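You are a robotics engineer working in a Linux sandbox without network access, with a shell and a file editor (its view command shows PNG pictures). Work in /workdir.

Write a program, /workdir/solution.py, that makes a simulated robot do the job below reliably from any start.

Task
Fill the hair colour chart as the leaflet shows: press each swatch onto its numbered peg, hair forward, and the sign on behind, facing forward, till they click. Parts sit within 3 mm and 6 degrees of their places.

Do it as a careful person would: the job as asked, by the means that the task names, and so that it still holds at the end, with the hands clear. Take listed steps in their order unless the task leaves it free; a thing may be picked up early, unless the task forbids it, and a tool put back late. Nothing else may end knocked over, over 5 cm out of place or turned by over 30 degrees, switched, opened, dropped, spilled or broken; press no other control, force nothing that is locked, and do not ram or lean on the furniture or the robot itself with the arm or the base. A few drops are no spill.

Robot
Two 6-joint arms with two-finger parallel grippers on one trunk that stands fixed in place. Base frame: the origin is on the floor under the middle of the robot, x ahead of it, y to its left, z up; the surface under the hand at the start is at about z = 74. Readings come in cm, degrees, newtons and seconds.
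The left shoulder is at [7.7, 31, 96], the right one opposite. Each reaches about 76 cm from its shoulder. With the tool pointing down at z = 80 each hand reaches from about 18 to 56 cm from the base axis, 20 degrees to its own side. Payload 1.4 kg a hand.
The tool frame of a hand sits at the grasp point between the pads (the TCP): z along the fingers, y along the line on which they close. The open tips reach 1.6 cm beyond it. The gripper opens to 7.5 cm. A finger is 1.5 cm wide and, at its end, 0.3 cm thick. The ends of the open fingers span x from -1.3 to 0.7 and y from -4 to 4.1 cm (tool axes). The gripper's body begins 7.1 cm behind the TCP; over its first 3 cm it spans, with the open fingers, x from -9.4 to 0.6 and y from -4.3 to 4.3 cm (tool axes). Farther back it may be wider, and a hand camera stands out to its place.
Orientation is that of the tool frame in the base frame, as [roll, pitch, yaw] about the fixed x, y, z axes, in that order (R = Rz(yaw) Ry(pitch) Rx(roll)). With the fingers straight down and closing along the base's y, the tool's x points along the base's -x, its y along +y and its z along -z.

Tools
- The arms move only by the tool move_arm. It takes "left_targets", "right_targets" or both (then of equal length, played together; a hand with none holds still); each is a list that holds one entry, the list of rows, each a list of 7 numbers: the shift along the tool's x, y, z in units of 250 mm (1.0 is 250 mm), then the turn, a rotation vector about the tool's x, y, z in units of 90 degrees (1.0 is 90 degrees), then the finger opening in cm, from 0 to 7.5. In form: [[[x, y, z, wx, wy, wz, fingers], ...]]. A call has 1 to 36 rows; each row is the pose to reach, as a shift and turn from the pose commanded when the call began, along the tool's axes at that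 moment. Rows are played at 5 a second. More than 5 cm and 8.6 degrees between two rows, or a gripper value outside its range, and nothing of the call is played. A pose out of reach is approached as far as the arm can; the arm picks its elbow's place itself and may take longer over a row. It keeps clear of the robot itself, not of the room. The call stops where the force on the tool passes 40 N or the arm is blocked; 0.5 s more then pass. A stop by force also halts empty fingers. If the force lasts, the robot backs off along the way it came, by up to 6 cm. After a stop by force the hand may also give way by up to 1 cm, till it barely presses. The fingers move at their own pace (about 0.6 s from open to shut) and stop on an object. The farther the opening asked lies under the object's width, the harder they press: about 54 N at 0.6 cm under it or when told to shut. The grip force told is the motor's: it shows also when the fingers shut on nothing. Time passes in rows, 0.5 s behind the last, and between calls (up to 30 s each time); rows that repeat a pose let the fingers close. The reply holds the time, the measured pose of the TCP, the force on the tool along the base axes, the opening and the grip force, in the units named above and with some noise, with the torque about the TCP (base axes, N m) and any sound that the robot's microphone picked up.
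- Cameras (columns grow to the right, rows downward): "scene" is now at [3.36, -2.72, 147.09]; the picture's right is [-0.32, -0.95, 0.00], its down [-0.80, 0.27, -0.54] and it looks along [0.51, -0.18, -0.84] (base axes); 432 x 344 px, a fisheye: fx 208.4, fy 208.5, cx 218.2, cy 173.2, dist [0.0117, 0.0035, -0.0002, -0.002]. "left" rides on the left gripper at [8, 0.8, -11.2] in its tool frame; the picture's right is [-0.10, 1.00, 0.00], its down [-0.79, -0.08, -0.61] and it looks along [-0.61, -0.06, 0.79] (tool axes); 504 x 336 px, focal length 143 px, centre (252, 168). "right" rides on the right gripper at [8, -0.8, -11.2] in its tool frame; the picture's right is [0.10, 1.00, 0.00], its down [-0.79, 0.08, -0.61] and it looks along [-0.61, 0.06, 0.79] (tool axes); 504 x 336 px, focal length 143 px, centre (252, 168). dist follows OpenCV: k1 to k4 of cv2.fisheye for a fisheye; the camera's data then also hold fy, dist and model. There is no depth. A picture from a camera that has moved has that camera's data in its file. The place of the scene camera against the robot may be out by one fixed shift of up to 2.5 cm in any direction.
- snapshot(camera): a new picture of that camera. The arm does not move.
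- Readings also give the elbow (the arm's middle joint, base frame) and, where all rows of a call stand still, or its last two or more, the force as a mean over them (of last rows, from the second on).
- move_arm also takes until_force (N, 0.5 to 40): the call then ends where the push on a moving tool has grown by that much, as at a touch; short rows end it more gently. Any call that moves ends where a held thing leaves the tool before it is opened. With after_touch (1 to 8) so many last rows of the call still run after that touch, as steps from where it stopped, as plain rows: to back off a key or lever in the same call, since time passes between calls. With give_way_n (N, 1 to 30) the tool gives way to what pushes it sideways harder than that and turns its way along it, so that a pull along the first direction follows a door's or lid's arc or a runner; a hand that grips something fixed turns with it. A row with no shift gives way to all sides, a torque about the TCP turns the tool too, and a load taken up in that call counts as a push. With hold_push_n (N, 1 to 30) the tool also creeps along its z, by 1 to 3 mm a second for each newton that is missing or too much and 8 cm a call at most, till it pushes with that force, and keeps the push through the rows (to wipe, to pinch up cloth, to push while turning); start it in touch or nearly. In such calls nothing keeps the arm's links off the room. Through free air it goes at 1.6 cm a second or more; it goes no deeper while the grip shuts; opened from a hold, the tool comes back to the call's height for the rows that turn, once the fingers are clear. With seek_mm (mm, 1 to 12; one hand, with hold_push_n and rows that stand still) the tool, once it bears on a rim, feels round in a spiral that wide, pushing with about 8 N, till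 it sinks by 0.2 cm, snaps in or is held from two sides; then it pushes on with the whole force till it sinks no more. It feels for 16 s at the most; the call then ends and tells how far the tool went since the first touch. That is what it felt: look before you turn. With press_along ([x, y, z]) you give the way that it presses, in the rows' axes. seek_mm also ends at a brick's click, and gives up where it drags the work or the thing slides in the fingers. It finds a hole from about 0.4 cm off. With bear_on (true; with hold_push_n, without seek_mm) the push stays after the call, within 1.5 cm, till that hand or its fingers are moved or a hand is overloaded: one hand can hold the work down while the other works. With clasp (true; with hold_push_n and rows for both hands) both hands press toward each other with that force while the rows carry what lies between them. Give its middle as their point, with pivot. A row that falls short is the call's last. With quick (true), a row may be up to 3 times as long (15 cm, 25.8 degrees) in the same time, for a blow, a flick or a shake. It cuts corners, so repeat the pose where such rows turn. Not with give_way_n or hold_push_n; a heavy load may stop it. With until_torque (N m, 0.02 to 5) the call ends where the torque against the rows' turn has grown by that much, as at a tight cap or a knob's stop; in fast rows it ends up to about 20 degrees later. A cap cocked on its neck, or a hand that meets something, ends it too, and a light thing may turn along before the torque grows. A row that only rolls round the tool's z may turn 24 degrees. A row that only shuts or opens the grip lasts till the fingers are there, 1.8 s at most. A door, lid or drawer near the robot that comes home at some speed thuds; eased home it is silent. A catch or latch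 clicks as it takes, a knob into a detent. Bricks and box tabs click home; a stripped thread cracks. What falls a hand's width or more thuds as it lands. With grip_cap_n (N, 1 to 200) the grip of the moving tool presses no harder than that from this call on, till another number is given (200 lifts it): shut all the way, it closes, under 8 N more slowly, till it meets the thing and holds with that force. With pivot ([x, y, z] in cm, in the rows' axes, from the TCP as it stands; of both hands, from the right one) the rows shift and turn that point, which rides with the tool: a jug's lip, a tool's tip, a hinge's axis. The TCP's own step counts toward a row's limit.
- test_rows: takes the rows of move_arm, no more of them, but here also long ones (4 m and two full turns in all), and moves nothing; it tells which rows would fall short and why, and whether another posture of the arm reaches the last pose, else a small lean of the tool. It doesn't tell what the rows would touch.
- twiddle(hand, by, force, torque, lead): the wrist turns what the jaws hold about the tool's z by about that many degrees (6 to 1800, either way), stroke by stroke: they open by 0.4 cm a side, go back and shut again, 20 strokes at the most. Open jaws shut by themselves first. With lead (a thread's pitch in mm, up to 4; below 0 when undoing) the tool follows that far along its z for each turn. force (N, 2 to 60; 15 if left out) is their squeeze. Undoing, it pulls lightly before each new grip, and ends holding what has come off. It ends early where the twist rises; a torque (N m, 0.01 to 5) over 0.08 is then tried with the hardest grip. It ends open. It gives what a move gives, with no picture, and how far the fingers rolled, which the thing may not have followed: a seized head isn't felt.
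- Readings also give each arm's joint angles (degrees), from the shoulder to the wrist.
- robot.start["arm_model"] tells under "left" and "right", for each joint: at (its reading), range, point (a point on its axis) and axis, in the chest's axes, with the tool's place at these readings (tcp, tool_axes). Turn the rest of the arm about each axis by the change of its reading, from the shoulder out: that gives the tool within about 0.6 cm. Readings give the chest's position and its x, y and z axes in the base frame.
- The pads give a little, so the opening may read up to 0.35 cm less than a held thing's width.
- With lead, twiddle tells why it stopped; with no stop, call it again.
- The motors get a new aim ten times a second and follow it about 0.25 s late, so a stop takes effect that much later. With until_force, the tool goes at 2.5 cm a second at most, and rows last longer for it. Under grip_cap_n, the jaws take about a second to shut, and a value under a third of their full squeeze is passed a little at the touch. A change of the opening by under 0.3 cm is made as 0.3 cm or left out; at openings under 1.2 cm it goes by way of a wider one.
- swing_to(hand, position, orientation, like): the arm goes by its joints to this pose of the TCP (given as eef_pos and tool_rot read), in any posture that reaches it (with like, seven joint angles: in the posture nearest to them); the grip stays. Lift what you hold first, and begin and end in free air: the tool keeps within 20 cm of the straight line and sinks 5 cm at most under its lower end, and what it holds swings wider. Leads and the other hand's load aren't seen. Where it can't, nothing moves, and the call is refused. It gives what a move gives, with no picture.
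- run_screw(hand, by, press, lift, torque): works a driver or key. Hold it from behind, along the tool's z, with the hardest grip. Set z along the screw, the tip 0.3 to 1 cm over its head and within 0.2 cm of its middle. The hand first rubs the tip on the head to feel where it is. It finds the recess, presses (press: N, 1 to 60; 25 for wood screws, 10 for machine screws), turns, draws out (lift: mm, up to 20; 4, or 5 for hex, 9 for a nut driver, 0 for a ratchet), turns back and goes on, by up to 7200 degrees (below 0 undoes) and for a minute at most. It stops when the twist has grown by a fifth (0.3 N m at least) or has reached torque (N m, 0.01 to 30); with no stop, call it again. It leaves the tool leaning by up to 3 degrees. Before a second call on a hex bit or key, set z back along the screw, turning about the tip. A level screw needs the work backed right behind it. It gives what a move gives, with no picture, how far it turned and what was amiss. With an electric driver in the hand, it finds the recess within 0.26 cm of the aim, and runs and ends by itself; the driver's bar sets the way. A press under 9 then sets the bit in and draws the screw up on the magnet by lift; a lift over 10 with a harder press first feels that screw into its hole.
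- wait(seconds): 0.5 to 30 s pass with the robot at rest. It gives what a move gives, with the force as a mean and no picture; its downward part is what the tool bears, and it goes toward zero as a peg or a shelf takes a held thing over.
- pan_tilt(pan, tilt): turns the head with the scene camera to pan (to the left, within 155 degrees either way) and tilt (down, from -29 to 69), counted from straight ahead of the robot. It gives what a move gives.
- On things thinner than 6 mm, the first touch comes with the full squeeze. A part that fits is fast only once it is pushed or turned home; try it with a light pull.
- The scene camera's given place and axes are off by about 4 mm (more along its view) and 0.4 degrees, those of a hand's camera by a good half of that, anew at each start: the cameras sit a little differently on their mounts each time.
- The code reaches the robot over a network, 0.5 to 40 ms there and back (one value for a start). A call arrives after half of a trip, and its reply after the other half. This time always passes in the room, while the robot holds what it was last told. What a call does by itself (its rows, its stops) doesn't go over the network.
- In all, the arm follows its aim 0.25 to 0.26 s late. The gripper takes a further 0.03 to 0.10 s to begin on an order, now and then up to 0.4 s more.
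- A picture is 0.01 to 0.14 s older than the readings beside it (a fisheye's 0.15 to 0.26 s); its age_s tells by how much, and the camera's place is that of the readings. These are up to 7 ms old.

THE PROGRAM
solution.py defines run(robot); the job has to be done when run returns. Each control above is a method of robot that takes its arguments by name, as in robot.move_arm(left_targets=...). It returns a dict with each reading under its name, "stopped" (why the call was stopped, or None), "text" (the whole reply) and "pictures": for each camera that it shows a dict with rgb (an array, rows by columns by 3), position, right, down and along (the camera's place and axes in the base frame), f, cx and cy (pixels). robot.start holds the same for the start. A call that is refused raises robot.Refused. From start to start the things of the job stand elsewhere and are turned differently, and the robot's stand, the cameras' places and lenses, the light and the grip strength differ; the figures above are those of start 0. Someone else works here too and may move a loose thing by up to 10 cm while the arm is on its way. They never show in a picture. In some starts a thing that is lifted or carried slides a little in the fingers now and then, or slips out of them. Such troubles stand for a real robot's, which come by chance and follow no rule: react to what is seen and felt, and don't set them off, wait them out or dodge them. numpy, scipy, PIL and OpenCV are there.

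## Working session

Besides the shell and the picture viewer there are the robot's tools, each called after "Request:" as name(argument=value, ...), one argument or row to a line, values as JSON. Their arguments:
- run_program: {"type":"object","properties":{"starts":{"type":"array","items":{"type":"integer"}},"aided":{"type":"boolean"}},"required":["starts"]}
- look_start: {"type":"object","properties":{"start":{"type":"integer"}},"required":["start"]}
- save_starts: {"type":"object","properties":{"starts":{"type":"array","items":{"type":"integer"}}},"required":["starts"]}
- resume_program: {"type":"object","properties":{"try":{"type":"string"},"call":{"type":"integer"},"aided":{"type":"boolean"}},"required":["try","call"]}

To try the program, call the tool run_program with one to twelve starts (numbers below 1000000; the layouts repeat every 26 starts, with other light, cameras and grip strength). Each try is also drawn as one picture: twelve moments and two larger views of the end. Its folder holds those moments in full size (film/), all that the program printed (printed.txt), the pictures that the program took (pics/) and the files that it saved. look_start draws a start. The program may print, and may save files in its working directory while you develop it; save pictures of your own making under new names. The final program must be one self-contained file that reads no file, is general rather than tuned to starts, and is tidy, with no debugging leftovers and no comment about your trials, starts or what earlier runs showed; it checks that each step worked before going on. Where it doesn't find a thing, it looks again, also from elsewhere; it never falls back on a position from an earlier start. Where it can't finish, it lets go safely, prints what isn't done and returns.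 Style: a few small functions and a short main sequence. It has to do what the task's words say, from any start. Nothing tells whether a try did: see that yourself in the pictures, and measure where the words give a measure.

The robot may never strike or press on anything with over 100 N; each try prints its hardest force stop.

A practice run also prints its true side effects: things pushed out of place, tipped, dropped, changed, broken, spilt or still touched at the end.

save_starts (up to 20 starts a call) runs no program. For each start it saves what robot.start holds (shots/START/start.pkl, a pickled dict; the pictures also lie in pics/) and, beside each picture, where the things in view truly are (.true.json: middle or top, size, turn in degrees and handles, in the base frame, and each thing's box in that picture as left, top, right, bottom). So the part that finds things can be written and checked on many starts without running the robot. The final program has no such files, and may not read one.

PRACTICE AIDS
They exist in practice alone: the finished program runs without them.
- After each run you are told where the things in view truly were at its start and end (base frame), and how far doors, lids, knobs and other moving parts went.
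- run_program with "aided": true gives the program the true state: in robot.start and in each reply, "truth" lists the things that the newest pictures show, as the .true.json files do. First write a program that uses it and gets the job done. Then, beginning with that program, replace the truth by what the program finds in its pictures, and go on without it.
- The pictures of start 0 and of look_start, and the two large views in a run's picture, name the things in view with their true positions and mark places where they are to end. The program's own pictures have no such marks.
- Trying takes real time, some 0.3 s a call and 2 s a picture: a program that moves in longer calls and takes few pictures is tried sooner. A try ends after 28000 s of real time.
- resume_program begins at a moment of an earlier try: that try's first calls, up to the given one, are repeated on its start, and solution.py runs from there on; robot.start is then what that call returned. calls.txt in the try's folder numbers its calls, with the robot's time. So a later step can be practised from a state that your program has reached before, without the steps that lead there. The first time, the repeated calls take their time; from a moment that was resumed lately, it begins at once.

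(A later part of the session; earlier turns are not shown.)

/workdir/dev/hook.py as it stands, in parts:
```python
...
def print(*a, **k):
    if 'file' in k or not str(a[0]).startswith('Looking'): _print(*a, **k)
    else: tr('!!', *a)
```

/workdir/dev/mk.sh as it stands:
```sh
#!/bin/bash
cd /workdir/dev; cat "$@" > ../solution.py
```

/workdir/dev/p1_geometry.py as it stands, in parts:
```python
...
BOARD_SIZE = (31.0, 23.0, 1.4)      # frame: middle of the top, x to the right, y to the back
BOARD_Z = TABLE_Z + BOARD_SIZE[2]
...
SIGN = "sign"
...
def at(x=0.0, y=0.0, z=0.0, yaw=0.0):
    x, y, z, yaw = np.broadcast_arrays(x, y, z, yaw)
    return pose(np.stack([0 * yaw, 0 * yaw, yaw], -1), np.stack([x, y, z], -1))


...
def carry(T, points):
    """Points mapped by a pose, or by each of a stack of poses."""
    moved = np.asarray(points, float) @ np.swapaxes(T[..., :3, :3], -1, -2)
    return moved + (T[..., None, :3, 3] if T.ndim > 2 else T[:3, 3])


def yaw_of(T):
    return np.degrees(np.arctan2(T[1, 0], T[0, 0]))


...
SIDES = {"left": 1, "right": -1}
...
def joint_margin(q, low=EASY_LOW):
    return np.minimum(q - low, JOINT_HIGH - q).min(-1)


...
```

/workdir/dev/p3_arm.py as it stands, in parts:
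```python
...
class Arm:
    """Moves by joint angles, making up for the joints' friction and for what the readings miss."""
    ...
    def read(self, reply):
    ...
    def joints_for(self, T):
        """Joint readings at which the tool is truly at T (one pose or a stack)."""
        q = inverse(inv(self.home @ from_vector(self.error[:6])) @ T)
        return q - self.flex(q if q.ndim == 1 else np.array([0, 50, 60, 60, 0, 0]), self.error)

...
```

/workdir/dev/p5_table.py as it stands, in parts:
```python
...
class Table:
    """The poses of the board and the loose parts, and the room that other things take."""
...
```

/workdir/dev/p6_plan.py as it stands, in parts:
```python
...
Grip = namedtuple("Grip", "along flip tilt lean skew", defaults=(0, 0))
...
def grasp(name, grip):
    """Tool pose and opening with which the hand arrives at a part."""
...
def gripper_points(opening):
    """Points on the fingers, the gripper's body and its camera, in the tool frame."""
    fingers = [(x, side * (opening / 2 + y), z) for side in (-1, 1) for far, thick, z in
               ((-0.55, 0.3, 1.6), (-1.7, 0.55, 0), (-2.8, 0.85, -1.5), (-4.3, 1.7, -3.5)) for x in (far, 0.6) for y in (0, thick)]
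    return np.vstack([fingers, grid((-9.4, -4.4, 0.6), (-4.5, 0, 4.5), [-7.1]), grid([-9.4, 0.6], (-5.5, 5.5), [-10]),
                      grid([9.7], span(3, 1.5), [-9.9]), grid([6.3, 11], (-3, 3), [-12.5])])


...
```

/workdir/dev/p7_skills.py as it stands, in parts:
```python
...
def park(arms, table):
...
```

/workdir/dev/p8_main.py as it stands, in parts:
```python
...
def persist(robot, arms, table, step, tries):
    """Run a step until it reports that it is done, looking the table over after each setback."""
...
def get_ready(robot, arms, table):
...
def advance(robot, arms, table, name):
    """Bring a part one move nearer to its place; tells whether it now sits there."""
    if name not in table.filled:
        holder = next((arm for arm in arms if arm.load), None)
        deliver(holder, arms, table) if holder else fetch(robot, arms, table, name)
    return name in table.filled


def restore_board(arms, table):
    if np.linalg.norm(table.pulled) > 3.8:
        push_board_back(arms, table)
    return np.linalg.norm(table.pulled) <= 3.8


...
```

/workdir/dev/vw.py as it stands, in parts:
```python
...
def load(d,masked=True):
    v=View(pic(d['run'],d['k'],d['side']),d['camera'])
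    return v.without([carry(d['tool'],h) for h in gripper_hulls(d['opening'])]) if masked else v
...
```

```bash
cd /workdir/dev; cat p7_*.py; cat t_plan.py lay.py ed.py
```

```text
# ---------------------------------------------------------------- moving about and looking

def travel(arm, table, T, opening=None):
    """Go to T by the joints, drawing the hand up and back wherever it would come near something."""
    heights, points = cv2.dilate(table.heights(but=arm.load), disk(3)), gripper_points(max(arm.opening, opening or 0))
    if arm.load:
        points = np.vstack([points, carry(arm.held, part_points(arm.load))])
    goal = arm.joints_for(arm.within_reach(T))
    easing = np.sin(np.linspace(0, np.pi / 2, 2 + int(np.abs(goal - arm.q).max() / 4))[1:])
    tools = np.array([arm.true_pose(arm.q + (goal - arm.q) * part) for part in easing])
    inward = (arm.home - tools)[:, :3, 3] * (1, 1, 0)
    retreat = 0.4 * inward / np.linalg.norm(inward, axis=1, keepdims=True) + (0, 0, 0.8)
    options = pose(shift=retreat[:, None] * np.arange(25)[:, None]) @ tools[:, None]
    needed = np.argmax(np.minimum(clearance(heights, carry(options, points)), 1.5), axis=1)
    index = np.arange(len(tools))
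    lifts = (needed - np.maximum(2 * np.abs(index - index[:, None]) - 2, 0)).max(1)
    arm.glide([np.clip(arm.joints_for(T), JOINT_LOW - 1, JOINT_HIGH + 1) for T in options[index, lifts]], opening)


def park(arms, table):
    for arm in arms:
        if not arm.parked:
            side = SIDES[arm.side]
            travel(arm, table, at(24, 48 * side, 96, 45 * side) @ DOWN)
            arm.rest()
            arm.parked = True


def see_board(arm, table, view, search=False):
    """The board's pose as this view shows it; the table's entry follows."""
    view = view.without(table.hulls(but=arm.load) + (part_hulls(arm.load, arm.tool @ arm.held) if arm.load else []))
    board, edges = table.board, board_edges(view.eye(table.board), table.filled)
    if search:
        poses = around(board, 6, 9, 9)
        board = poses[np.argmax(view.edge_scores(poses, edges[::2], 2.5))]
        board = view.fit(board, edges, (0.4, 0.4, 3, 1, 1, 0.25), reaches=(6, 4, 3)).pose
    fit = view.fit(levelled(board, BOARD_Z), edges, (0.4, 0.4, 2, 0.5, 0.5, 0.25), board, (4, 3, 2, 1.5))
    if fit.share < 0.65 or fit.count < 50:
        raise Setback("the board is not where it was")
    table.board = levelled(fit.pose, BOARD_Z)
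    return fit.pose


def see_part(arm, table, name, search=False):
    """A loose part's pose as the hand camera shows it; the table's entry follows."""
    view, T = arm.look(), table.parts[name]
    if search:
        near = copy.copy(view)
        near.hidden = view.hidden | 1 - view.covered([carry(T, corners((0, 0, 0), (22, 22, 0))), *part_hulls(name, T)], 15)
        colours = Colours(near, table.board)
        T, score = colours.refine(name, T, ((3, 30, 6), (0.5, 6, 3)))
        if score < 0.1 or (name != SIGN and colours.hair_name(name, T) != name):
            raise Setback(f"the {name} is not where it was")
    edges, poses = part_edges(name, view.eye(T)), around(T, 1.5, 6 if name == SIGN else 15, 6)
    fit = view.fit(T, edges, (0.5, 0.5, 10, 1, 1, 0.15), poses[np.argmax(view.edge_scores(poses, edges, 1.2))])
    if fit.share < 0.75:
        raise Setback(f"the {name} is not lying as expected")
    table.parts[name] = levelled(fit.pose, T[2, 3])
    return fit.pose


def holds(arm):
    return abs(arm.opening - WIDTH[arm.load == SIGN]) < 0.35


def has_slid(arm, view):
    """Whether the held clip shows elsewhere than it did when the fingers closed."""
    x, y, width, height = cv2.boundingRect(view.covered([carry(arm.tool @ arm.held, corners((0, 0, 0.1), (1.9, 1.6, 1.6)))]))
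    then, now = (np.log(v.grey + 15) - cv2.GaussianBlur(np.log(v.grey + 15), (0, 0), 2) for v in (arm.as_taken, view))
    match = cv2.matchTemplate(now[y - 14:y + height + 14, x:x + width], then[y:y + height, x:x + width], cv2.TM_CCOEFF_NORMED)
    return match[12:17].max() < match.max() - 0.1


def see_load(arm, view):
    """Check that the part is still in the hand; it is no longer trusted once it has slid."""
    if not holds(arm):
        raise Setback(f"the {arm.load} is not in the hand")
    if arm.load == SIGN:
        T = arm.tool @ arm.held
        fit = view.fit(T, part_edges(SIGN, view.eye(T)), (0.3, 1, 0.3, 0.3, 0.05, 0.1), reaches=(4, 3, 2, 1.5))
        arm.held = inv(arm.tool) @ fit.pose if fit.share > 0.6 else arm.held
    elif arm.slides < 2 and has_slid(arm, view):        # shadows can feign a slide, so not for ever
        arm.trusted, arm.slides = False, arm.slides + 1


def calibration_poses(arm, table, count):
    """Joint positions, as unlike each other as can be, from which the hand camera sees the board."""
    x, y, z, yaw, lean, tilt = np.random.default_rng(0).uniform((28, -10, 81, -130, -12, -15), (62, 40, 87, 130, 12, 40), (6000, 6)).T
    tools = at(x, y * SIDES[arm.side], z, yaw) @ pose(np.c_[lean, -tilt, 0 * x]) @ DOWN
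    right, down, depth = carry(inv(tools @ arm.mount), [table.board[:3, 3]])[:, 0].T
    good = (depth > 13) & (depth < 28) & (np.abs(right) < 0.9 * depth) & (np.abs(down / depth + 0.35) < 0.35)
    q = arm.joints_for(tools[good & (effort(arm, tools, 7.5, cv2.dilate(table.heights(), disk(10)) + 2, spare=4) < 0.6)])
    chosen = [q[0]]
    while len(chosen) < count:
        chosen.append(q[np.argmax(np.linalg.norm((q - np.array(chosen)[:, None]) * (1.5, 1, 0.7, 1, 1, 0.6), axis=2).min(0))])
    return chosen


def calibrate(arm, table):
    """Learn where the hand truly is by looking at the board from many postures."""
    todo, sightings, misfits = calibration_poses(arm, table, 10), [], []
    fingers_found, board = False, table.board
    while todo:
        travel(arm, table, arm.true_pose(todo.pop(np.argmin([np.abs(q - arm.q).max() for q in todo]))), 7.5)
        fingers_found = fingers_found or arm.find_fingers()
        view, spread = arm.look(), (5, 5, 5, 4, 4, 3)
        edges = board_edges(view.eye(board), table.filled)
        poses = view.camera @ pose(grid(span(10, 1), span(10, 1), span(6, 3))) @ inv(view.camera) @ board
        fit = view.fit(board, edges, spread, poses[np.argmax(view.edge_scores(poses, edges[::3], 2))], (8, 6, 4, 3, 2))
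        fit = view.fit(fit.pose, board_edges(view.eye(fit.pose), table.filled), spread)
        if fingers_found and fit.share > 0.75 and fit.count > 150:
            sightings.append((arm.q, arm.lag, board @ inv(fit.pose) @ arm.tool))
            misfits = arm.calibrate(sightings)
    if len(misfits) < 6 or np.sort(misfits)[-2] > 0.35:
        raise Setback(f"the {arm.side} arm's views of the board do not agree")


# ---------------------------------------------------------------- handling the parts

def in_line(name, held):
    """A part's pose in the tool frame once the pads have turned and centred it."""
    axis = held[:3, int(name == SIGN)]
    turn, centre = np.cross(axis, (0, np.sign(axis[1]), 0)), carry(held, (0, 0, PINCH_HEIGHT[name == SIGN]))
    sine = np.linalg.norm(turn) + 1e-9
    return pose(turn / sine * np.degrees(np.arcsin(sine)), centre * (1, 0, 1)) @ at(*-centre) @ held


def tip_into_hand(arm, T, grip):
    """Draw the far sign's top towards the robot till it lies along the fingers; returns its new pose."""
    for tipped in np.linspace(0, abs(grip.lean), 5)[1:]:
        tool, opening = hook(grip, tipped)
        arm.straight(T @ tool, opening)
    arm.straight(T @ tool @ at(z=0.6))
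    return T @ tool @ at(z=0.6) @ inv(grasp(SIGN, grip._replace(lean=0))[0])


def pick(arm, table, name, grip):
    """Take a part up, unless the closer look shows that it needs another grasp."""
    tool, opening = grasp(name, grip)
    travel(arm, table, at(z=7) @ table.parts[name] @ tool, opening)
    T = see_part(arm, table, name, search=True)
    if joint_margin(arm.joints_for(T @ tool)) < -2:
        return
    arm.straight(arm.within_reach(at(z=3.5) @ T @ tool))
    T = see_part(arm, table, name)
    arm.settle(arm.within_reach(at(z=2.8 if name == SIGN else 1.7) @ T @ tool), 0.25)
    if not arm.settle(T @ tool, 0.2, 2):
        raise Setback(f"the fingers do not get to the {name}")
    if name == SIGN and grip.lean:
        T = tip_into_hand(arm, T, grip)
    arm.set_grip(0)
    if abs(arm.opening - WIDTH[name == SIGN]) > 0.3:
        raise Setback(f"the fingers missed the {name}")
    arm.load, arm.held = name, in_line(name, inv(arm.tool) @ T)
    arm.clicks, arm.trusted, arm.as_taken = 0, not (name == SIGN and grip.lean), arm.look()
    arm.rise(3.5)


def let_go(arm):
    is_sign, arm.load = arm.load == SIGN, None
    arm.set_grip(WIDTH[is_sign] + 1.0)
    arm.rise(4.5 if is_sign else 3.5)


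def set_down(arm, table, spot):
    name = arm.load
    travel(arm, table, at(z=3.5) @ spot @ inv(arm.held))
    for z in (1, -0.1):
        arm.straight(at(z=z) @ spot @ inv(arm.held))
    table.parts[name] = levelled(arm.tool @ arm.held, TABLE_Z)
    let_go(arm)


def see_place(arm, table, search=False):
    view = arm.look()
    see_load(arm, view)
    return see_board(arm, table, view, search) @ at(*PLACES[arm.load])


def height_over(arm, place):
    return (inv(place) @ arm.tool @ arm.held)[2, 3]


def drop_onto_peg(arm, place):
    """Lower the part, circling lightly if it bears on the peg; tells whether it went down over it."""
    def path(points):
        return [arm.joints_to(place @ at(*point) @ inv(arm.held)) for point in points]

    arm.glide(path([(0, 0, z) for z in (1.2, 0.9, 0.5, 0.1)]))
    for radius in (0.5, 0.8):
        if height_over(arm, place) > PEG_TOP - 0.3 and not arm.clicks:
            turn = np.linspace(0, 8 * np.pi, 34)
            reach = radius * np.sin(turn / 8)
            arm.glide(path(np.c_[reach * np.cos(turn), reach * np.sin(turn), 0 * turn + 0.2]))
    return height_over(arm, place) <= PEG_TOP - 0.3


def pressing_force(q, newtons, slack):
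    """A downward force, slanted just enough that the soft arm's aim need not lead it too far."""
    give, down = jacobian(q) @ yielding(q), np.array([0, 0, -newtons])
    forces = down + np.outer(np.linspace(0, 1, 21), [*np.linalg.lstsq(give[:, :2], -give @ down, rcond=None)[0], 0])
    return forces[np.argmin(np.maximum(np.linalg.norm(forces @ give.T, axis=1), slack + 0.25 * np.linalg.norm(forces, axis=1)))]


def press(arm, place):
    """Push harder and harder until the part clicks, and again with more slant if the arm is stopped."""
    q = arm.joints_for(at(z=-height_over(arm, place)) @ arm.tool)
    for slack in (5.5, 3):
        with contextlib.suppress(Setback):
            for newtons in (7, 13, 18, 22, 26, 29, 32):
                if not arm.clicks:
                    arm.glide([q], force=pressing_force(q, newtons, slack))
            break
    arm.play([arm.q])


def seat(arm, table):
    """Bring the part over its peg and press it on; one that does not click has to be grasped anew."""
    travel(arm, table, at(z=3.5) @ table.place(arm.load) @ inv(arm.held))
    place = see_place(arm, table, search=True)
    for nudge in (0, 0, 0.2, -0.2):
        if arm.trusted and not arm.clicks:
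            arm.settle(place @ at(0, nudge, 1.6) @ inv(arm.held), 0.2)
            place = see_place(arm, table)
        if arm.trusted and not arm.clicks:
            if drop_onto_peg(arm, place @ at(0, nudge)):
                press(arm, place)
            if not arm.clicks:
                arm.rise(1.2)
    arm.trusted = False


def leave_seated(arm, table):
    table.filled.append(arm.load)
    table.parts.pop(arm.load, None)
    arm.slides = 0
    let_go(arm)


# ---------------------------------------------------------------- sliding the board

def best_hold(arms, table, handles, grips, opening):
    """The arm and tool pose that best take a handle (start, end, extra cost) through its move."""
    heights, options = table.heights(board=False), []
    for arm, (start, end, extra), grip in itertools.product(arms, handles, grips):
        tool = grasp(None, grip)[0]
        cost = effort(arm, np.array([start, end]) @ tool, opening, heights, spare=4).sum() + extra + awkwardness(None, grip)
        options.append((cost, arm, start, tool))
    cost, arm, start, tool = min(options, key=lambda option: option[0])
    if cost == np.inf:
        raise Setback("the board is out of reach")
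    park([other for other in arms if other is not arm], table)
    handle = inv(table.board) @ start
    travel(arm, table, at(z=4) @ start @ tool, opening)
    return arm, see_board(arm, table, arm.look(), search=True) @ handle @ tool


def shove(arm, shift, lift):
    """Move the tool along the table, with just as much force as that takes."""
    start, length, newtons, done = arm.tool, np.linalg.norm(shift), 4.0, 0.0
    way = np.r_[shift, 0] / length
    while done < length - 0.4 and newtons < 20:
        arm.glide([arm.joints_for(at(*way * min(done + 1.5, length)) @ start)], force=(way + (0, 0, lift)) * newtons)
        before, done = done, (arm.tool - start)[:3, 3] @ way
        newtons += 1.0 * (done - before < 0.5)


def pull_board(arms, table, shift):
    """Draw the board nearer by a free peg that lies ahead of its middle."""
    way, before = shift / np.linalg.norm(shift), table.board
    pegs = [before @ at(*peg) @ at(z=-0.3) for peg in [PLACES[name] for name in SWATCHES if name not in table.filled] + [*SIGN_PEGS]]
    leads = [(peg - before)[:2, 3] for peg in pegs]
    handles = [(peg, at(*shift) @ peg, 0.4 * abs(lead @ (way[1], -way[0])) - 0.1 * lead @ way) for peg, lead in zip(pegs, leads)]
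    arm, tool = best_hold(arms, table, handles, SWATCH_GRIPS, 3)
    before = table.board
    arm.settle(at(z=1.2) @ tool, 0.2)
    arm.settle(tool, 0.15, 2)
    arm.set_grip(0)
    if abs(arm.opening - PEG_SIZE[0]) > 0.3:
        raise Setback("the fingers missed the peg")
    slide_board(arm, table, shift, 0.4)
    table.pulled += (table.board - before)[:2, 3]


def slide_board(arm, table, shift, lift):
    start = arm.tool
    with contextlib.suppress(Setback):
        shove(arm, shift, lift)
    arm.play([arm.q])
    table.board = at(*(arm.tool - start)[:2, 3]) @ table.board
    arm.set_grip(max(arm.opening, 3))
    arm.rise(4)
    see_board(arm, table, arm.look(), search=True)


def push_board_back(arms, table):
    """Return the board to where it stood, with the open fingers against its near edge."""
    shift, before = -table.pulled, table.board
    sides = [before @ at(yaw=yaw) @ at(0, -BOARD_SIZE[1 if yaw % 180 == 0 else 0] / 2 - 1.8, -BOARD_SIZE[2]) for yaw in (0, 90, 180, 270)]
    side = max(sides, key=lambda T: T[:2, 1] @ shift)
    shift = shift + 0.6 * side[:2, 1]
    arm, tool = best_hold(arms, table, [(side, at(*shift) @ side, 0)], [Grip(0, 0, tilt) for tilt in (20, 30)], 6)
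    before = table.board
    arm.straight(at(z=1.5) @ tool)
    arm.settle(tool, 0.2)
    slide_board(arm, table, shift, 0)
    table.pulled += (table.board - before)[:2, 3]
from lay import *
import pickle,time
exec(''.join(open(f).read() for f in('p3_arm.py','p4_survey.py','p5_table.py','p6_plan.py')))
np.set_printoptions(precision=2, suppress=True, linewidth=190)
class R: start=pickle.load(open('../shots/2/start.pkl','rb'))
arms=[Arm(R,s) for s in SIDES]
for s in map(int,sys.argv[1:]):
    L=layout(s); t=time.time(); tb=Table(); tb.board=L['board']; tb.parts={n:L[n] for n in PLACES}
    sh=board_shift(arms,tb,PLACES); tb.board=at(*sh)@tb.board; out=[]
    for n in PLACES:
        o=n[:3]+':'
        try:
            for k in range(4):
                r=Route(arms,tb,n); arm,g=r.first_grasp(tb.parts[n]); arm.held=inv(grasp(n,g._replace(lean=0,skew=0))[0]); spot=r.next_spot(arm)
                o+=f'{arm.side[0].upper()}{g.tilt}'+(f'l{g.lean}' if g.lean else '')+(f's{g.skew}' if g.skew else '')+(f'a{g.along}' if g.along else '')
                if spot is None: break
                tb.parts[n]=spot
        except Setback as e: o+='!!!'
        out.append(o); del tb.parts[n]; tb.filled.append(n)
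    print(s,round(time.time()-t),sh,' '.join(out))
import json,glob,numpy as np,cv2,sys
exec(open('/workdir/dev/p1_geometry.py').read()+open('/workdir/dev/p2_vision.py').read())
def things(s):
    d={}
    for f in glob.glob(f'/workdir/shots/{s}/pics/*.true.json'):
        for t in json.load(open(f))['things']: d[t['name']]=t
    return d
def layout(s):
    L={}
    for n,t in things(s).items():
        T=at(*t['centre'],t['yaw'])
        if 'board' in n: L['board']=T@at(0,0,.3)
        elif 'sign' in n: L[SIGN]=T@at(0,0,-3.4); L['sign_t']=t
        elif 'swatch' in n: L[n.replace(' hair swatch','')]=T@at(0,2.82,-.9)
        else: L[n]=t
    return L
if __name__=='__main__':
    k=3.0; ims=[]
    for s in range(26):
        L=layout(s); im=np.full((int(70*k),int(110*k),3),255,np.uint8)
        P=lambda p:np.round(np.c_[(55-p[:,1])*k,(92-p[:,0])*k]).astype(np.int32)
        def poly(T,p,c,fill=True):
            h=cv2.convexHull(P(carry(T,p))); (cv2.fillConvexPoly(im,h,c) if fill else cv2.polylines(im,[h],True,c))
        for sg in(1,-1):
            for r in(50,62): cv2.circle(im,tuple(map(int,P(np.array([[6,30*sg]]))[0])),int(r*k),(200,220,200))
        poly(L['board'],corners((0,0,0),BOARD_SIZE),(0,0,0),False)
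        for n in SWATCHES:
            poly(L['board']@at(*PLACES[n]),corners((0,0,0),PEG_SIZE),(0,0,0))
            if n in L: poly(L[n],hair_hull(n),(120,180,250)); poly(L[n],corners((0,0,0),CLIP_SIZE),(0,0,200))
        poly(L['board']@at(*PLACES[SIGN]),corners((0,0,0),SIGN_FOOT),(200,0,200),False)
        if SIGN in L: poly(L[SIGN],corners((0,0,0),SIGN_FOOT),(200,0,200))
        cv2.putText(im,f'{s} n={len(L)}',(3,12),0,.45,(0,0,0)); ims.append(im)
    ims+=[ims[0]*0]*4
    cv2.imwrite('/tmp/a.png',np.vstack([np.hstack(ims[i:i+5]) for i in range(0,30,5)]))
def sub(f,a,b,n=1):
    s=open(f).read(); assert a in s,(f,a); open(f,'w').write(s.replace(a,b,n))
def between(f,a,b,new):
    s=open(f).read(); i=s.index(a); j=s.index(b,i) if b else len(s); open(f,'w').write(s[:i]+new+s[j:])
```

```bash
cd /workdir/dev; cat > ex9.py <<'EOF'

def run(robot):
    arms, table = [Arm(robot, side) for side in SIDES], Table()
    if persist(robot, arms, table, lambda: get_ready(robot, arms, table), 4):
        for name in [SIGN]:
            if not persist(robot, arms, table, lambda: advance(robot, arms, table, name), 10):
                break
        persist(robot, arms, table, lambda: restore_board(arms, table), 2)
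    park(arms, table)
    print(table.filled)
EOF
./mk.sh p[1-8]_*.py ex9.py hook.py; (timeout 560 python3 t_plan.py $(seq 0 12) > /tmp/pl1.txt 2>&1 &) ; timeout 560 python3 t_plan.py $(seq 13 25) > /tmp/pl2.txt 2>&1; sleep 5; cat /tmp/pl1.txt /tmp/pl2.txt
```

```text
0 3 [-9. -1.] bla:L15 che:R40 cop:L5L5 gol:R5 pla:L25R15 sla:R-25 che:L40l-16s10R-5 ros:L5R5 vio:R5 ink:R30 tea:L5R5 mos:R25 sig:R0l45
1 2 [-7. -2.] bla:L15l-8 che:R25 cop:L30 gol:R15 pla:L25R15 sla:R15 che:L40l-8 ros:L5 vio:R5 ink:R15 tea:L5R5 mos:R5 sig:R-20l25a2.5
2 3 [-6. -2.] bla:L25 che:R30 cop:L25 gol:R15 pla:L5R15 sla:R15 che:L15L5 ros:L5 vio:R5 ink:R30 tea:L25 mos:R5 sig:R15l60a-2.5R-20a2.5
3 3 [-8.  3.] bla:L40l8L5 che:R30 cop:L-15 gol:R25 pla:L15 sla:R25L-15 che:L40R5 ros:L5L5 vio:R5 ink:R15R5 tea:L-15 mos:R25 sig:R30l30a2.5L0
4 4 [0. 0.] bla:L30R-5 che:R30R-5 cop:L5L5 gol:R5R5 pla:L25L5 sla:R25L5 che:L30R5 ros:L5L15 vio:R5R5 ink:R25R5 tea:L5L5 mos:R5L15 sig:R0l25
5 3 [0. 0.] bla:L15R25 che:R15R5 cop:L15 gol:R5 pla:L15 sla:R5R5 che:L30 ros:L15 vio:R5R15 ink:R5R5 tea:L5 mos:R5R5 sig:R15l45a2.5
6 3 [-5. -1.] bla:L5s-20 che:R30 cop:L15 gol:R15 pla:L30 sla:R40 che:L15 ros:L5 vio:R5 ink:R15 tea:L15 mos:R5 sig:R15l45R30a2.5
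7 4 [0. 0.] bla:L35R5 che:R25R5 cop:L5R5 gol:R5L5 pla:L30L5 sla:R5L5 che:L30R5 ros:L5R5 vio:R5R15 ink:R25L15 tea:L5L5 mos:R5L5 sig:R15l-45a-2.5
8 3 [-6. -2.] bla:L15 che:R25 cop:L30 gol:R15 pla:L30R5 sla:R40R5 che:L15 ros:L5l-16 vio:R5 ink:R15 tea:L5R5 mos:R5l16 sig:R-20l25a2.5
9 3 [0. 0.] bla:L30L5 che:R15L5 cop:L-15 gol:R15 pla:L25R25 sla:R30 che:L5L5 ros:L5L5 vio:R5 ink:R15 tea:L5R5 mos:R15 sig:R15l20a-2.5
10 3 [-4.  2.] bla:L30 che:R30 cop:L5 gol:R5L5 pla:L25 sla:R5L5 che:L15 ros:L-5 vio:R15 ink:R25 tea:L5 mos:L-5l-8 sig:R0l20a2.5L0
11 4 [-1.  2.] bla:L40l-8R25 che:R40R5 cop:L15 gol:R5R5 pla:L40 sla:R25R5 che:L35 ros:L15 vio:R5R15 ink:R25L5 tea:L5 mos:R5R5 sig:R0l50
12 3 [-2.  2.] bla:L40 che:R25L15 cop:L5 gol:R5L5 pla:L25 sla:R15R5 che:L35 ros:L5 vio:R5L5 ink:R15L5 tea:L5 mos:L30 sig:R0l30a2.5
13 3 [0. 0.] bla:L40 che:R35 cop:L15 gol:R15 pla:L35 sla:R15 che:L15 ros:L5 vio:R5 ink:R25 tea:L15 mos:R5R5 sig:R30l40a2.5
14 2 [-5. -3.] bla:L15 che:R25 cop:L25 gol:R15 pla:L30R5 sla:R15 che:L5 ros:L5 vio:R5 ink:R25 tea:L25 mos:R5l16 sig:R-20l30a2.5
15 3 [-7.  1.] bla:L15 che:R30L15 cop:L5L15 gol:R30 pla:L30 sla:R25l8 che:L15 ros:L5 vio:R15 ink:R15 tea:L15 mos:R5 sig:R15l45L-20a-2.5
16 3 [0. 0.] bla:L15R5 che:R40R5 cop:L25 gol:R5R5 pla:L5 sla:R25R5 che:L25 ros:L15 vio:R5L5 ink:R25L5 tea:L5 mos:R5L5 sig:R0l40
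17 3 [-3.  0.] bla:L5 che:R25 cop:L-15 gol:R25 pla:L5 sla:R40 che:L5L5 ros:L5L5 vio:R5 ink:R5R5 tea:L-15 mos:R25 sig:R30l20a2.5L0
18 3 [0. 0.] bla:L15R5 che:R15 cop:L5R5 gol:R-5 pla:R40 sla:R35 che:L30R-15 ros:L30 vio:R5 ink:R30R5 tea:L5 mos:R5L5 sig:R0l35
19 3 [0. 0.] bla:L5R15 che:R25R5 cop:L15 gol:R5R5 pla:L15 sla:R25R5 che:L30 ros:L15 vio:R5 ink:R25 tea:L5 mos:R5R5 sig:R15l40a2.5
20 3 [-2.  0.] bla:L40s20L5 che:R15L5 cop:L15 gol:R5L15 pla:L25 sla:R25R25 che:L25 ros:L5 vio:R30 ink:R25 tea:L5 mos:R5 sig:R0l40a2.5L-20a-2.5
21 4 [-9.  2.] bla:L15L5 che:R30 cop:L15L5 gol:R5L5 pla:L40L5 sla:R25L15 che:L35R5 ros:L5 vio:R5 ink:R25L15 tea:L5L15 mos:R15L30 sig:R30l55a2.5L0
22 2 [-5. -1.] bla:L5l8 che:R30 cop:L15 gol:R15 pla:L40l-16s10 sla:R15 che:L15 ros:L15 vio:R5 ink:R25 tea:L15 mos:R5 sig:R30l30a2.5
23 3 [-2.  0.] bla:L40L5 che:R35 cop:L5 gol:R5L5 pla:L25 sla:R5L-5 che:L25R5 ros:L-15 vio:R15 ink:R30 tea:L-5 mos:R5L-15 sig:R30l35L0
24 3 [-1. -1.] bla:L15R-15 che:R25R5 cop:L15 gol:R-5 pla:L25 sla:R35R5 che:L15 ros:L5 vio:R5s-10 ink:R25L5 tea:L-15s-20 mos:R5R5 sig:R0l40
25 3 [-6. -3.] bla:L25L5 che:R15 cop:L-5 gol:R15 pla:L30L-15 sla:R30 che:L25L5 ros:L5L5 vio:R5R5 ink:R15 tea:L-25 mos:R15 sig:R15l25a-2.5
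```

Request:
run_program(
  starts=[2,0,13,5],
  aided=true,
)

```text
start 2: the program ran to its end; ended at 286 s after 173 calls; force stops 0; side effects: none; picture: runs/017_start2/film.png
truly, at the start (base frame, cm): colour chart board middle [50.9, -0.9, 75.1], turned -90.0 degrees; rose pink hair swatch middle [39.4, 21.1, 74.9], turned -21.0 degrees; copper hair swatch middle [44.8, 28.4, 74.9], turned -92.0 degrees; teal hair swatch middle [41.6, 36.6, 74.9], turned -91.0 degrees; platinum hair swatch middle [52.6, 20.5, 74.9], turned 82.0 degrees; cherry red hair swatch middle [58.9, 26.4, 74.9], turned 92.0 degrees; black hair swatch middle [59.3, 37.2, 74.9], turned -68.0 degrees; moss green hair swatch middle [39.1, -21.0, 74.9], turned -101.0 degrees; golden hair swatch middle [41.2, -27.1, 74.9], turned -99.0 degrees; violet hair swatch middle [47.1, -38.9, 74.9], turned -64.0 degrees; chestnut hair swatch middle [59.9, -20.0, 74.9], turned -83.0 degrees; ink blue hair swatch middle [63.0, -28.3, 74.9], turned -107.0 degrees; slate grey hair swatch middle [52.2, -28.2, 74.9], turned -70.0 degrees; hair colour sign middle [79.1, -22.3, 77.4], turned -76.0 degrees
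truly, at the end (base frame, cm): colour chart board middle [45.3, 1.2, 75.1], turned -89.0 degrees; rose pink hair swatch middle [39.4, 21.1, 74.9], turned -21.0 degrees; copper hair swatch middle [44.8, 28.4, 74.9], turned -92.0 degrees; teal hair swatch middle [41.6, 36.6, 74.9], turned -91.0 degrees; platinum hair swatch middle [52.6, 20.5, 74.9], turned 82.0 degrees; cherry red hair swatch middle [53.4, 32.9, 74.9], turned 104.0 degrees; black hair swatch middle [59.3, 37.2, 74.9], turned -68.0 degrees; moss green hair swatch middle [39.1, -21.0, 74.9], turned -101.0 degrees; golden hair swatch middle [41.2, -27.1, 74.9], turned -99.0 degrees; violet hair swatch middle [47.1, -38.9, 74.9], turned -64.0 degrees; chestnut hair swatch middle [59.9, -20.0, 74.9], turned -83.0 degrees; ink blue hair swatch middle [63.0, -28.3, 74.9], turned -107.0 degrees; slate grey hair swatch middle [52.2, -28.2, 74.9], turned -70.0 degrees; hair colour sign middle [55.2, 1.4, 78.8], turned -89.0 degrees
['sign']

start 0: the program ran to its end; ended at 314 s after 221 calls; force stops 0; side effects: none; picture: runs/017_start0/film.png
truly, at the start (base frame, cm): colour chart board middle [49.4, -6.2, 75.1], turned 15.0 degrees; rose pink hair swatch middle [45.7, 15.9, 74.9], turned -103.0 degrees; copper hair swatch middle [50.9, 22.2, 74.9], turned -86.0 degrees; teal hair swatch middle [47.9, 31.5, 74.9], turned -97.0 degrees; platinum hair swatch middle [58.0, 14.1, 74.9], turned -108.0 degrees; cherry red hair swatch middle [67.3, 17.4, 74.9], turned -98.0 degrees; black hair swatch middle [57.7, 34.0, 74.9], turned 21.0 degrees; moss green hair swatch middle [42.1, -26.5, 74.9], turned -58.0 degrees; golden hair swatch middle [52.0, -30.0, 74.9], turned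 -102.0 degrees; violet hair swatch middle [44.7, -38.5, 74.9], turned -165.0 degrees; chestnut hair swatch middle [66.0, -26.3, 74.9], turned -56.0 degrees; ink blue hair swatch middle [61.4, -34.0, 74.9], turned -101.0 degrees; slate grey hair swatch middle [52.9, -39.9, 74.9], turned -13.0 degrees; hair colour sign middle [74.6, -33.9, 77.4], turned -99.0 degrees
truly, at the end (base frame, cm): colour chart board middle [42.2, -6.2, 75.1], turned 17.0 degrees; rose pink hair swatch middle [45.7, 15.9, 74.9], turned -103.0 degrees; copper hair swatch middle [50.9, 22.2, 74.9], turned -86.0 degrees; teal hair swatch middle [47.9, 31.5, 74.9], turned -97.0 degrees; platinum hair swatch middle [58.0, 14.1, 74.9], turned -108.0 degrees; cherry red hair swatch middle [67.3, 17.4, 74.9], turned -98.0 degrees; black hair swatch middle [57.7, 34.0, 74.9], turned 21.0 degrees; moss green hair swatch middle [42.1, -26.5, 74.9], turned -58.0 degrees; golden hair swatch middle [52.0, -30.0, 74.9], turned -102.0 degrees; violet hair swatch middle [44.7, -38.5, 74.9], turned -165.0 degrees; chestnut hair swatch middle [66.0, -26.3, 74.9], turned -56.0 degrees; ink blue hair swatch middle [61.4, -34.0, 74.9], turned -101.0 degrees; slate grey hair swatch middle [52.9, -39.9, 74.9], turned -13.0 degrees; hair colour sign middle [39.4, 3.3, 78.8], turned 17.0 degrees
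['sign']

start 13: the program ran to its end; ended at 222 s after 134 calls; force stops 0; side effects: none; picture: runs/017_start13/film.png
truly, at the start (base frame, cm): colour chart board middle [43.7, -1.8, 75.1], turned -91.0 degrees; rose pink hair swatch middle [43.6, 22.5, 74.9], turned -105.0 degrees; copper hair swatch middle [39.3, 28.3, 74.9], turned -95.0 degrees; teal hair swatch middle [45.9, 37.7, 74.9], turned -60.0 degrees; platinum hair swatch middle [57.9, 19.8, 74.9], turned -86.0 degrees; cherry red hair swatch middle [54.6, 25.0, 74.9], turned -79.0 degrees; black hair swatch middle [63.8, 38.7, 74.9], turned -118.0 degrees; moss green hair swatch middle [47.5, -21.9, 74.9], turned 82.0 degrees; golden hair swatch middle [37.1, -23.8, 74.9], turned -127.0 degrees; violet hair swatch middle [42.4, -39.5, 74.9], turned -85.0 degrees; chestnut hair swatch middle [61.7, -16.3, 74.9], turned -82.0 degrees; ink blue hair swatch middle [58.1, -28.8, 74.9], turned -98.0 degrees; slate grey hair swatch middle [53.5, -36.9, 74.9], turned -104.0 degrees; hair colour sign middle [72.0, -22.2, 77.4], turned -91.0 degrees
truly, at the end (base frame, cm): colour chart board middle [43.7, -1.8, 75.1], turned -91.0 degrees; rose pink hair swatch middle [43.6, 22.5, 74.9], turned -105.0 degrees; copper hair swatch middle [39.3, 28.3, 74.9], turned -95.0 degrees; teal hair swatch middle [45.9, 37.7, 74.9], turned -60.0 degrees; platinum hair swatch middle [57.9, 19.8, 74.9], turned -86.0 degrees; cherry red hair swatch middle [54.6, 25.0, 74.9], turned -79.0 degrees; black hair swatch middle [63.8, 38.7, 74.9], turned -118.0 degrees; moss green hair swatch middle [47.5, -21.9, 74.9], turned 82.0 degrees; golden hair swatch middle [37.1, -23.8, 74.9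], turned -127.0 degrees; violet hair swatch middle [42.4, -39.5, 74.9], turned -85.0 degrees; chestnut hair swatch middle [61.7, -16.3, 74.9], turned -82.0 degrees; ink blue hair swatch middle [58.1, -28.8, 74.9], turned -98.0 degrees; slate grey hair swatch middle [53.5, -36.9, 74.9], turned -104.0 degrees; hair colour sign middle [53.6, -2.0, 78.8], turned -91.0 degrees
['sign']

start 5: the program ran to its end; ended at 239 s after 135 calls; force stops 0; side effects: none; picture: runs/017_start5/film.png
truly, at the start (base frame, cm): colour chart board middle [41.0, 1.8, 75.1], turned 173.0 degrees; rose pink hair swatch middle [42.8, 22.6, 74.9], turned -103.0 degrees; copper hair swatch middle [47.3, 28.7, 74.9], turned -86.0 degrees; teal hair swatch middle [34.2, 34.8, 74.9], turned -104.0 degrees; platinum hair swatch middle [54.8, 19.1, 74.9], turned -87.0 degrees; cherry red hair swatch middle [58.6, 26.4, 74.9], turned -73.0 degrees; black hair swatch middle [55.1, 35.7, 74.9], turned -125.0 degrees; moss green hair swatch middle [38.7, -18.1, 74.9], turned -111.0 degrees; golden hair swatch middle [38.6, -25.3, 74.9], turned 93.0 degrees; violet hair swatch middle [41.0, -31.9, 74.9], turned -99.0 degrees; chestnut hair swatch middle [54.4, -17.9, 74.9], turned -91.0 degrees; ink blue hair swatch middle [51.2, -26.0, 74.9], turned -73.0 degrees; slate grey hair swatch middle [51.4, -34.3, 74.9], turned -119.0 degrees; hair colour sign middle [73.5, -18.6, 77.4], turned -103.0 degrees
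truly, at the end (base frame, cm): colour chart board middle [41.0, 1.8, 75.1], turned 173.0 degrees; rose pink hair swatch middle [42.8, 22.6, 74.9], turned -103.0 degrees; copper hair swatch middle [47.3, 28.7, 74.9], turned -86.0 degrees; teal hair swatch middle [34.2, 34.8, 74.9], turned -104.0 degrees; platinum hair swatch middle [54.8, 19.1, 74.9], turned -87.0 degrees; cherry red hair swatch middle [58.6, 26.4, 74.9], turned -73.0 degrees; black hair swatch middle [55.1, 35.7, 74.9], turned -125.0 degrees; moss green hair swatch middle [38.7, -18.1, 74.9], turned -111.0 degrees; golden hair swatch middle [38.6, -25.3, 74.9], turned 93.0 degrees; violet hair swatch middle [41.0, -31.9, 74.9], turned -99.0 degrees; chestnut hair swatch middle [54.4, -17.9, 74.9], turned -91.0 degrees; ink blue hair swatch middle [51.2, -26.0, 74.9], turned -73.0 degrees; slate grey hair swatch middle [51.4, -34.3, 74.9], turned -119.0 degrees; hair colour sign middle [39.7, -8.0, 78.8], turned 173.0 degrees
['sign']
```

```bash
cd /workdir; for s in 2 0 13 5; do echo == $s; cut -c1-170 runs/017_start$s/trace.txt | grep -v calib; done
```

```text
== 2
7 survey [51.32  0.08] -90 missing [] off []
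80 survey [51.32  0.09] -90 missing [] off []
80 BOARD [-6.  2.]
107  pulled [-5.72  2.21] -89
109 PICK sign right (-2, 180, 0, 60, 0)
113  part share 0.98/114 [-3.01 -0.39 -0.06 -0.25]
116  part share 0.91/106 [-0.15  0.08  0.09 -0.24]
127  held 0.45 [ 0.    0.22 -0.   -0.13  0.   -0.11]
127 STAGE sign [30.  3.] -90
135 PICK sign left (-2, 0, 30, 0, 0)
139  part share 0.96/163 [ 0.16  0.43 -0.13  0.04]
142  part share 0.95/157 [-0.02  0.07  0.07  0.01]
148  held 0.45 [-0.   -0.02  0.    0.05 -0.    0.06]
148 SEAT sign
151  load share 0.89/55 [ 0.08 -0.84 -0.18  0.17 -0.05 -0.1 ] 0.45 
151  place share 0.95/429 [-0.78  0.31 -0.14 -0.02 -0.77  2.8 ] true[-0.24 -0.69  2.9   0.  ] tilt 1
158  load share 0.90/55 [-0.02  0.09 -0.01 -0.    0.   -0.01] 0.45 
158  place share 0.93/424 [-0.84  1.04  0.18 -0.43 -0.46  0.83] true[-0.53 -0.39  1.    0.  ] tilt 2
159  DROP True calls 1 [-0.3  -0.17 -0.03  0.08 -0.18 -0.18]
163    HEARD snap None
164  PRESS 1 calls 5 [-0.46 -0.15 -0.28  0.17 -0.16 -0.29]
166 BOARD
166   SETBACK in push_board_back the board is out of reach share 0.93/424
166 !! Looking again: the board is out of reach
173 survey [45.8   2.25] -89 missing [] off []
173 BOARD
173   SETBACK in push_board_back the board is out of reach share 0.84/481
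173 !! Looking again: the board is out of reach
== 0
7 survey [49.04 -6.02] 14 missing [] off ['black']
78 survey [49.05 -6.01] 14 missing [] off ['black']
78 BOARD [-8.  0.]
108  pulled [-7.3  -0.08] 16
111 PICK sign right (0, 0, 0, 40, 0)
115  part share 1.00/110 [ 0.85 -0.1   0.25 -0.13]
118  part share 0.89/110 [-0.1  -0.02 -0.07 -0.14]
131  held 0.43 [ 0.    0.03 -0.    0.02  0.   -0.08]
131 STAGE sign [33.  9.] 0
138 PICK sign left (0, 0, 0, 0, 0)
141  part share 0.94/152 [-0.14 -0.03 -0.21  0.01]
144  part share 0.92/149 [ 0.12 -0.   -0.   -0.08]
151  held 0.43 [ 0.    0.   -0.    0.04  0.    0.1 ]
151 SEAT sign
154  load share 0.99/76 [ 0.22  0.1  -0.14  0.03 -0.   -0.22] 0.43 
154  place share 0.99/433 [ 0.33  0.38 -0.16 -0.15  0.11  3.05] true[-0.06  0.16  3.4   0.  ] tilt 0
160  load share 0.99/76 [ 0.07  0.08  0.05 -0.01  0.01 -0.04] 0.43 
160  place share 0.99/421 [ 0.36  0.35 -0.05 -0.16  0.16  1.47] true[-0.06  0.16  1.8   0.  ] tilt 0
161  DROP True calls 1 [ 0.54  0.21 -0.15 -0.13  0.26  0.4 ]
169  PRESS 0 calls 8 [ 0.57  0.36 -0.04 -0.16  0.36  0.39]
173  load share 0.99/76 [-0.1  -0.03 -0.04  0.   -0.01  0.  ] 0.43 
173  place share 0.99/421 [ 0.08  0.04 -0.04  0.01  0.09  1.61] true[0.13 0.1  2.   0.  ] tilt 0
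174  DROP True calls 1 [ 0.07  0.17  0.05 -0.21  0.28  0.4 ]
182  PRESS 0 calls 8 [-0.05  0.33  0.15 -0.28  0.24  0.39]
189  load share 0.96/74 [ 0.07  0.11 -0.01 -0.01  0.01  0.03] 0.43 
189  place share 0.99/414 [ 0.32  0.12  0.01 -0.07  0.35  1.51] true[-0.    0.35  1.8   0.  ] tilt 0
190  DROP True calls 1 [ 0.04  0.05  0.02 -0.14  0.16  0.43]
198  PRESS 0 calls 8 [-0.19  0.25  0.09 -0.24  0.38  0.42]
205  load share 0.99/76 [-0.02  0.11  0.01 -0.01 -0.   -0.  ] 0.43 
205  place share 0.99/428 [-0.02  0.18  0.03  0.06 -0.17  1.56] true[ 0.17 -0.12  1.9   0.  ] tilt 0
206  DROP True calls 1 [ 0.32  0.1   0.22  0.03  0.19 -0.19]
211    HEARD snap None
212  PRESS 1 calls 6 [ 0.4   0.14  0.1   0.02  0.01 -0.31]
214 BOARD
214   SETBACK in push_board_back the board is out of reach share 0.99/428
214 !! Looking again: the board is out of reach
221 survey [41.85 -5.93] 17 missing [] off ['black']
221 BOARD
221   SETBACK in push_board_back the board is out of reach share 0.84/485
221 !! Looking again: the board is out of reach
== 13
7 survey [42.94 -1.82] -91 missing [] off []
81 survey [42.94 -1.82] -91 missing [] off ['slate grey']
81 PICK sign right (2, 180, 30, 40, 0)
85  part share 0.89/128 [-0.49 -0.65  0.19 -0.45]
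88  part share 0.89/120 [ 0.07  0.16 -0.06 -0.2 ]
99  held 0.42 [ 0.   -0.07  0.   -0.1   0.   -0.1 ]
99 STAGE sign [27. -3.] -90
104 PICK sign right (2, 180, 30, 0, 0)
107  part share 0.91/155 [ 0.09  0.19 -0.08 -0.16]
110  part share 0.91/149 [ 0.01  0.01  0.06 -0.14]
116  held 0.44 [ 0.    0.57 -0.   -0.23  0.    0.05]
116 SEAT sign
119  load share 0.90/53 [ 0.01 -0.11  0.28 -0.06 -0.05 -0.05] 0.44 
119  place share 0.96/430 [-0.58 -1.28  0.51  0.22 -0.47  3.2 ] true[ 0.43 -0.39  3.4   0.  ] tilt 2
125  load share 0.88/53 [-0.07 -0.04  0.1   0.02 -0.01  0.02] 0.44 
125  place share 0.92/419 [-0.22 -0.69 -0.01  0.27 -0.14  1.37] true[ 0.43 -0.09  1.6   0.  ] tilt 1
126  DROP True calls 1 [-0.05  0.35  0.12 -0.12 -0.08 -0.04]
129    HEARD snap None
130  PRESS 1 calls 4 [ 0.06  0.62  0.19 -0.23 -0.06 -0.24]
== 5
7 survey [40.54  1.13] 173 missing [] off []
81 survey [40.54  1.13] 173 missing [] off []
81 PICK sign right (2, 180, 15, 40, 0)
84  part share 0.91/94 [-3.95 -0.32 -0.12 -0.2 ]
87  part share 0.86/107 [ 0.57  0.05 -0.14 -0.2 ]
98  held 0.43 [ 0.   -0.3  -0.    0.22  0.   -0.01]
98 STAGE sign [ 30. -21.] -90
103 PICK sign right (0, 180, 0, 0, 0)
106  part share 0.94/150 [-0.04  0.27 -0.04 -0.07]
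109  part share 0.88/130 [-0.35  0.34  0.05  0.15]
115  held 0.43 [-0.    0.21  0.   -0.11 -0.    0.12]
115 SEAT sign
118  load share 0.91/69 [ 0.02  1.09 -0.16 -0.05 -0.02 -0.24] 0.43 
118  place share 0.98/436 [ 0.04  0.75 -0.5  -0.1   0.13  3.24] true[-0.42  0.12  3.3  -1.  ] tilt 1
123  load share 0.93/71 [ 0.06 -0.19 -0.03  0.    0.   -0.06] 0.43 
123  place share 0.98/433 [ 0.13 -0.03 -0.15 -0.08  0.    1.36] true[-0.41  0.02  1.5  -0.  ] tilt 1
126  DROP True calls 3 [ 0.35 -0.5   0.05  0.21  0.2   0.18]
130    HEARD snap None
131  PRESS 1 calls 5 [ 0.51 -0.56 -0.12  0.28  0.27 -0.14]
```

```bash
cd /workdir/dev; cat > t5.py <<'EOF'
from lay import *
import pickle,time
exec(''.join(open(f).read() for f in('p3_arm.py','p4_survey.py','p5_table.py','p6_plan.py','p7_skills.py')))
np.set_printoptions(precision=1, suppress=True, linewidth=190)
class R: start=pickle.load(open('../shots/2/start.pkl','rb'))
arms=[Arm(R,s) for s in SIDES]
for b,shift in ((at(45.8,2.25,BOARD_Z,-89),np.array([5.7,-2.2])),(at(41.85,-5.9,BOARD_Z,17),np.array([7.3,0]))):
    sides = [b @ at(yaw=yaw) @ at(0, -BOARD_SIZE[1 if yaw % 180 == 0 else 0] / 2 - 1.8, -BOARD_SIZE[2]) for yaw in (0, 90, 180, 270)]
    side = max(sides, key=lambda T: T[:2, 1] @ shift); print(side[:3,3],yaw_of(side))
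    for arm in arms:
      for flip in (0,180):
        for tilt in (-10,0,10,20,30):
            T=side@grasp(None,Grip(0,flip,tilt))[0]; q=arm.joints_for(T)
            print(arm.side,flip,tilt,q,round(joint_margin(q)),round(carry(T,gripper_points(6))[:,0].min(),1))
EOF
python3 t5.py
```

```text
[32.5  2.  74. ] -89.00000000000001
left 0 -10 [-39.5  52.1  81.2  53.3   6.5 -40.1] 32 23.9
left 0 0 [-42.2  44.8  92.8  41.4  -0.  -43.2] 44 21.4
left 0 10 [-45.3  38.7 102.9  30.5  -7.2 -45.9] 54 19.2
left 0 20 [-48.8  34.2 111.7  20.  -15.1 -48.1] 48 17.4
left 0 30 [-52.7  31.3 119.4   9.5 -23.8 -49.7] 41 16.1
left 180 -10 [-55.6  33.  118.4  22.2  -8.3 123.8] -11 21.3
left 180 0 [-51.6  35.2 111.1  32.8   0.  127.4] -14 23.1
left 180 10 [-47.9  39.  102.3  44.4   7.5 131.6] -19 24.7
left 180 20 [-44.4  44.7  92.   56.7  14.1 136.3] -23 26.5
left 180 30 [-41.4  52.2  80.   70.   19.7 141.6] -29 28.4
right 0 -10 [43.6 58.2 69.  59.1 -6.7 42.1] 26 23.9
right 0 0 [46.2 50.4 82.1 46.6  0.  45.2] 38 21.4
right 0 10 [49.2 44.  92.9 35.4  7.4 47.8] 50 19.2
right 0 20 [ 52.5  39.2 102.2  24.8  15.5  49.8] 47 17.4
right 0 30 [ 56.2  36.2 110.2  14.4  24.2  51.2] 44 16.1
right 180 -10 [  58.9   37.8  109.2   26.8    8.5 -122.5] -9 21.3
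right 180 0 [  55.2   40.2  101.6   37.2   -0.  -125.8] -13 23.1
right 180 10 [  51.6   44.3   92.3   48.8   -7.7 -129.8] -17 24.7
right 180 20 [  48.4   50.3   81.2   61.4  -14.6 -134.4] -21 26.5
right 180 30 [  45.5   58.4   67.5   75.5  -20.5 -139.6] -27 28.4
[ 25.3 -11.   74. ] -73.00000000000001
left 0 -10 [-55.9  57.4  70.5  53.9   9.6 -72.7] 31 16.2
left 0 0 [-59.5  53.7  75.4  49.8  -0.  -76.5] 35 13.8
left 0 10 [-63.3  51.3  78.7  47.2  -9.9 -80.2] 33 11.7
left 0 20 [-67.3  50.3  80.6  46.  -19.9 -83.9] 29 10.0
left 0 30 [-71.2  50.7  81.1  46.  -30.  -87.9] 25 8.8
left 180 -10 [-74.   52.2  80.9  46.  -10.   89. ] 24 13.1
left 180 0 [-70.2  51.1  80.5  47.3   0.   92.8] 20 14.8
left 180 10 [-66.2  51.3  78.6  50.2   9.9  96.9] 16 16.6
left 180 20 [-62.3  53.1  75.1  54.6  19.6 101.4] 12 18.3
left 180 30 [-58.5  56.6  69.8  60.7  29.  106.6] 6 20.2
right 0 -10 [ 38.9  35.5 113.9  39.1  -3.7  21.6] 46 16.2
right 0 0 [ 40.9  27.9 124.6  26.9   0.   23.9] 35 13.8
right 0 10 [ 43.5  21.  134.7  14.8   4.4  26.2] 25 11.7
right 0 20 [ 46.7  15.5 144.2   2.1   9.8  28.2] 16 10.0
right 0 30 [ 50.6  12.4 153.2 -11.9  16.   29.9] 7 8.8
right 180 -10 [  53.9   14.   152.5    5.     6.  -143.5] -31 13.1
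right 180 0 [  49.5   16.6  143.8   19.1   -0.  -147.5] -35 14.8
right 180 10 [  45.8   21.3  134.1   32.8   -4.8 -151.6] -39 16.6
right 180 20 [  42.8   27.8  123.9   45.8   -8.6 -155.6] -43 18.3
right 180 30 [  40.3   35.6  113.2   58.5  -11.4 -159.5] -47 20.2
```

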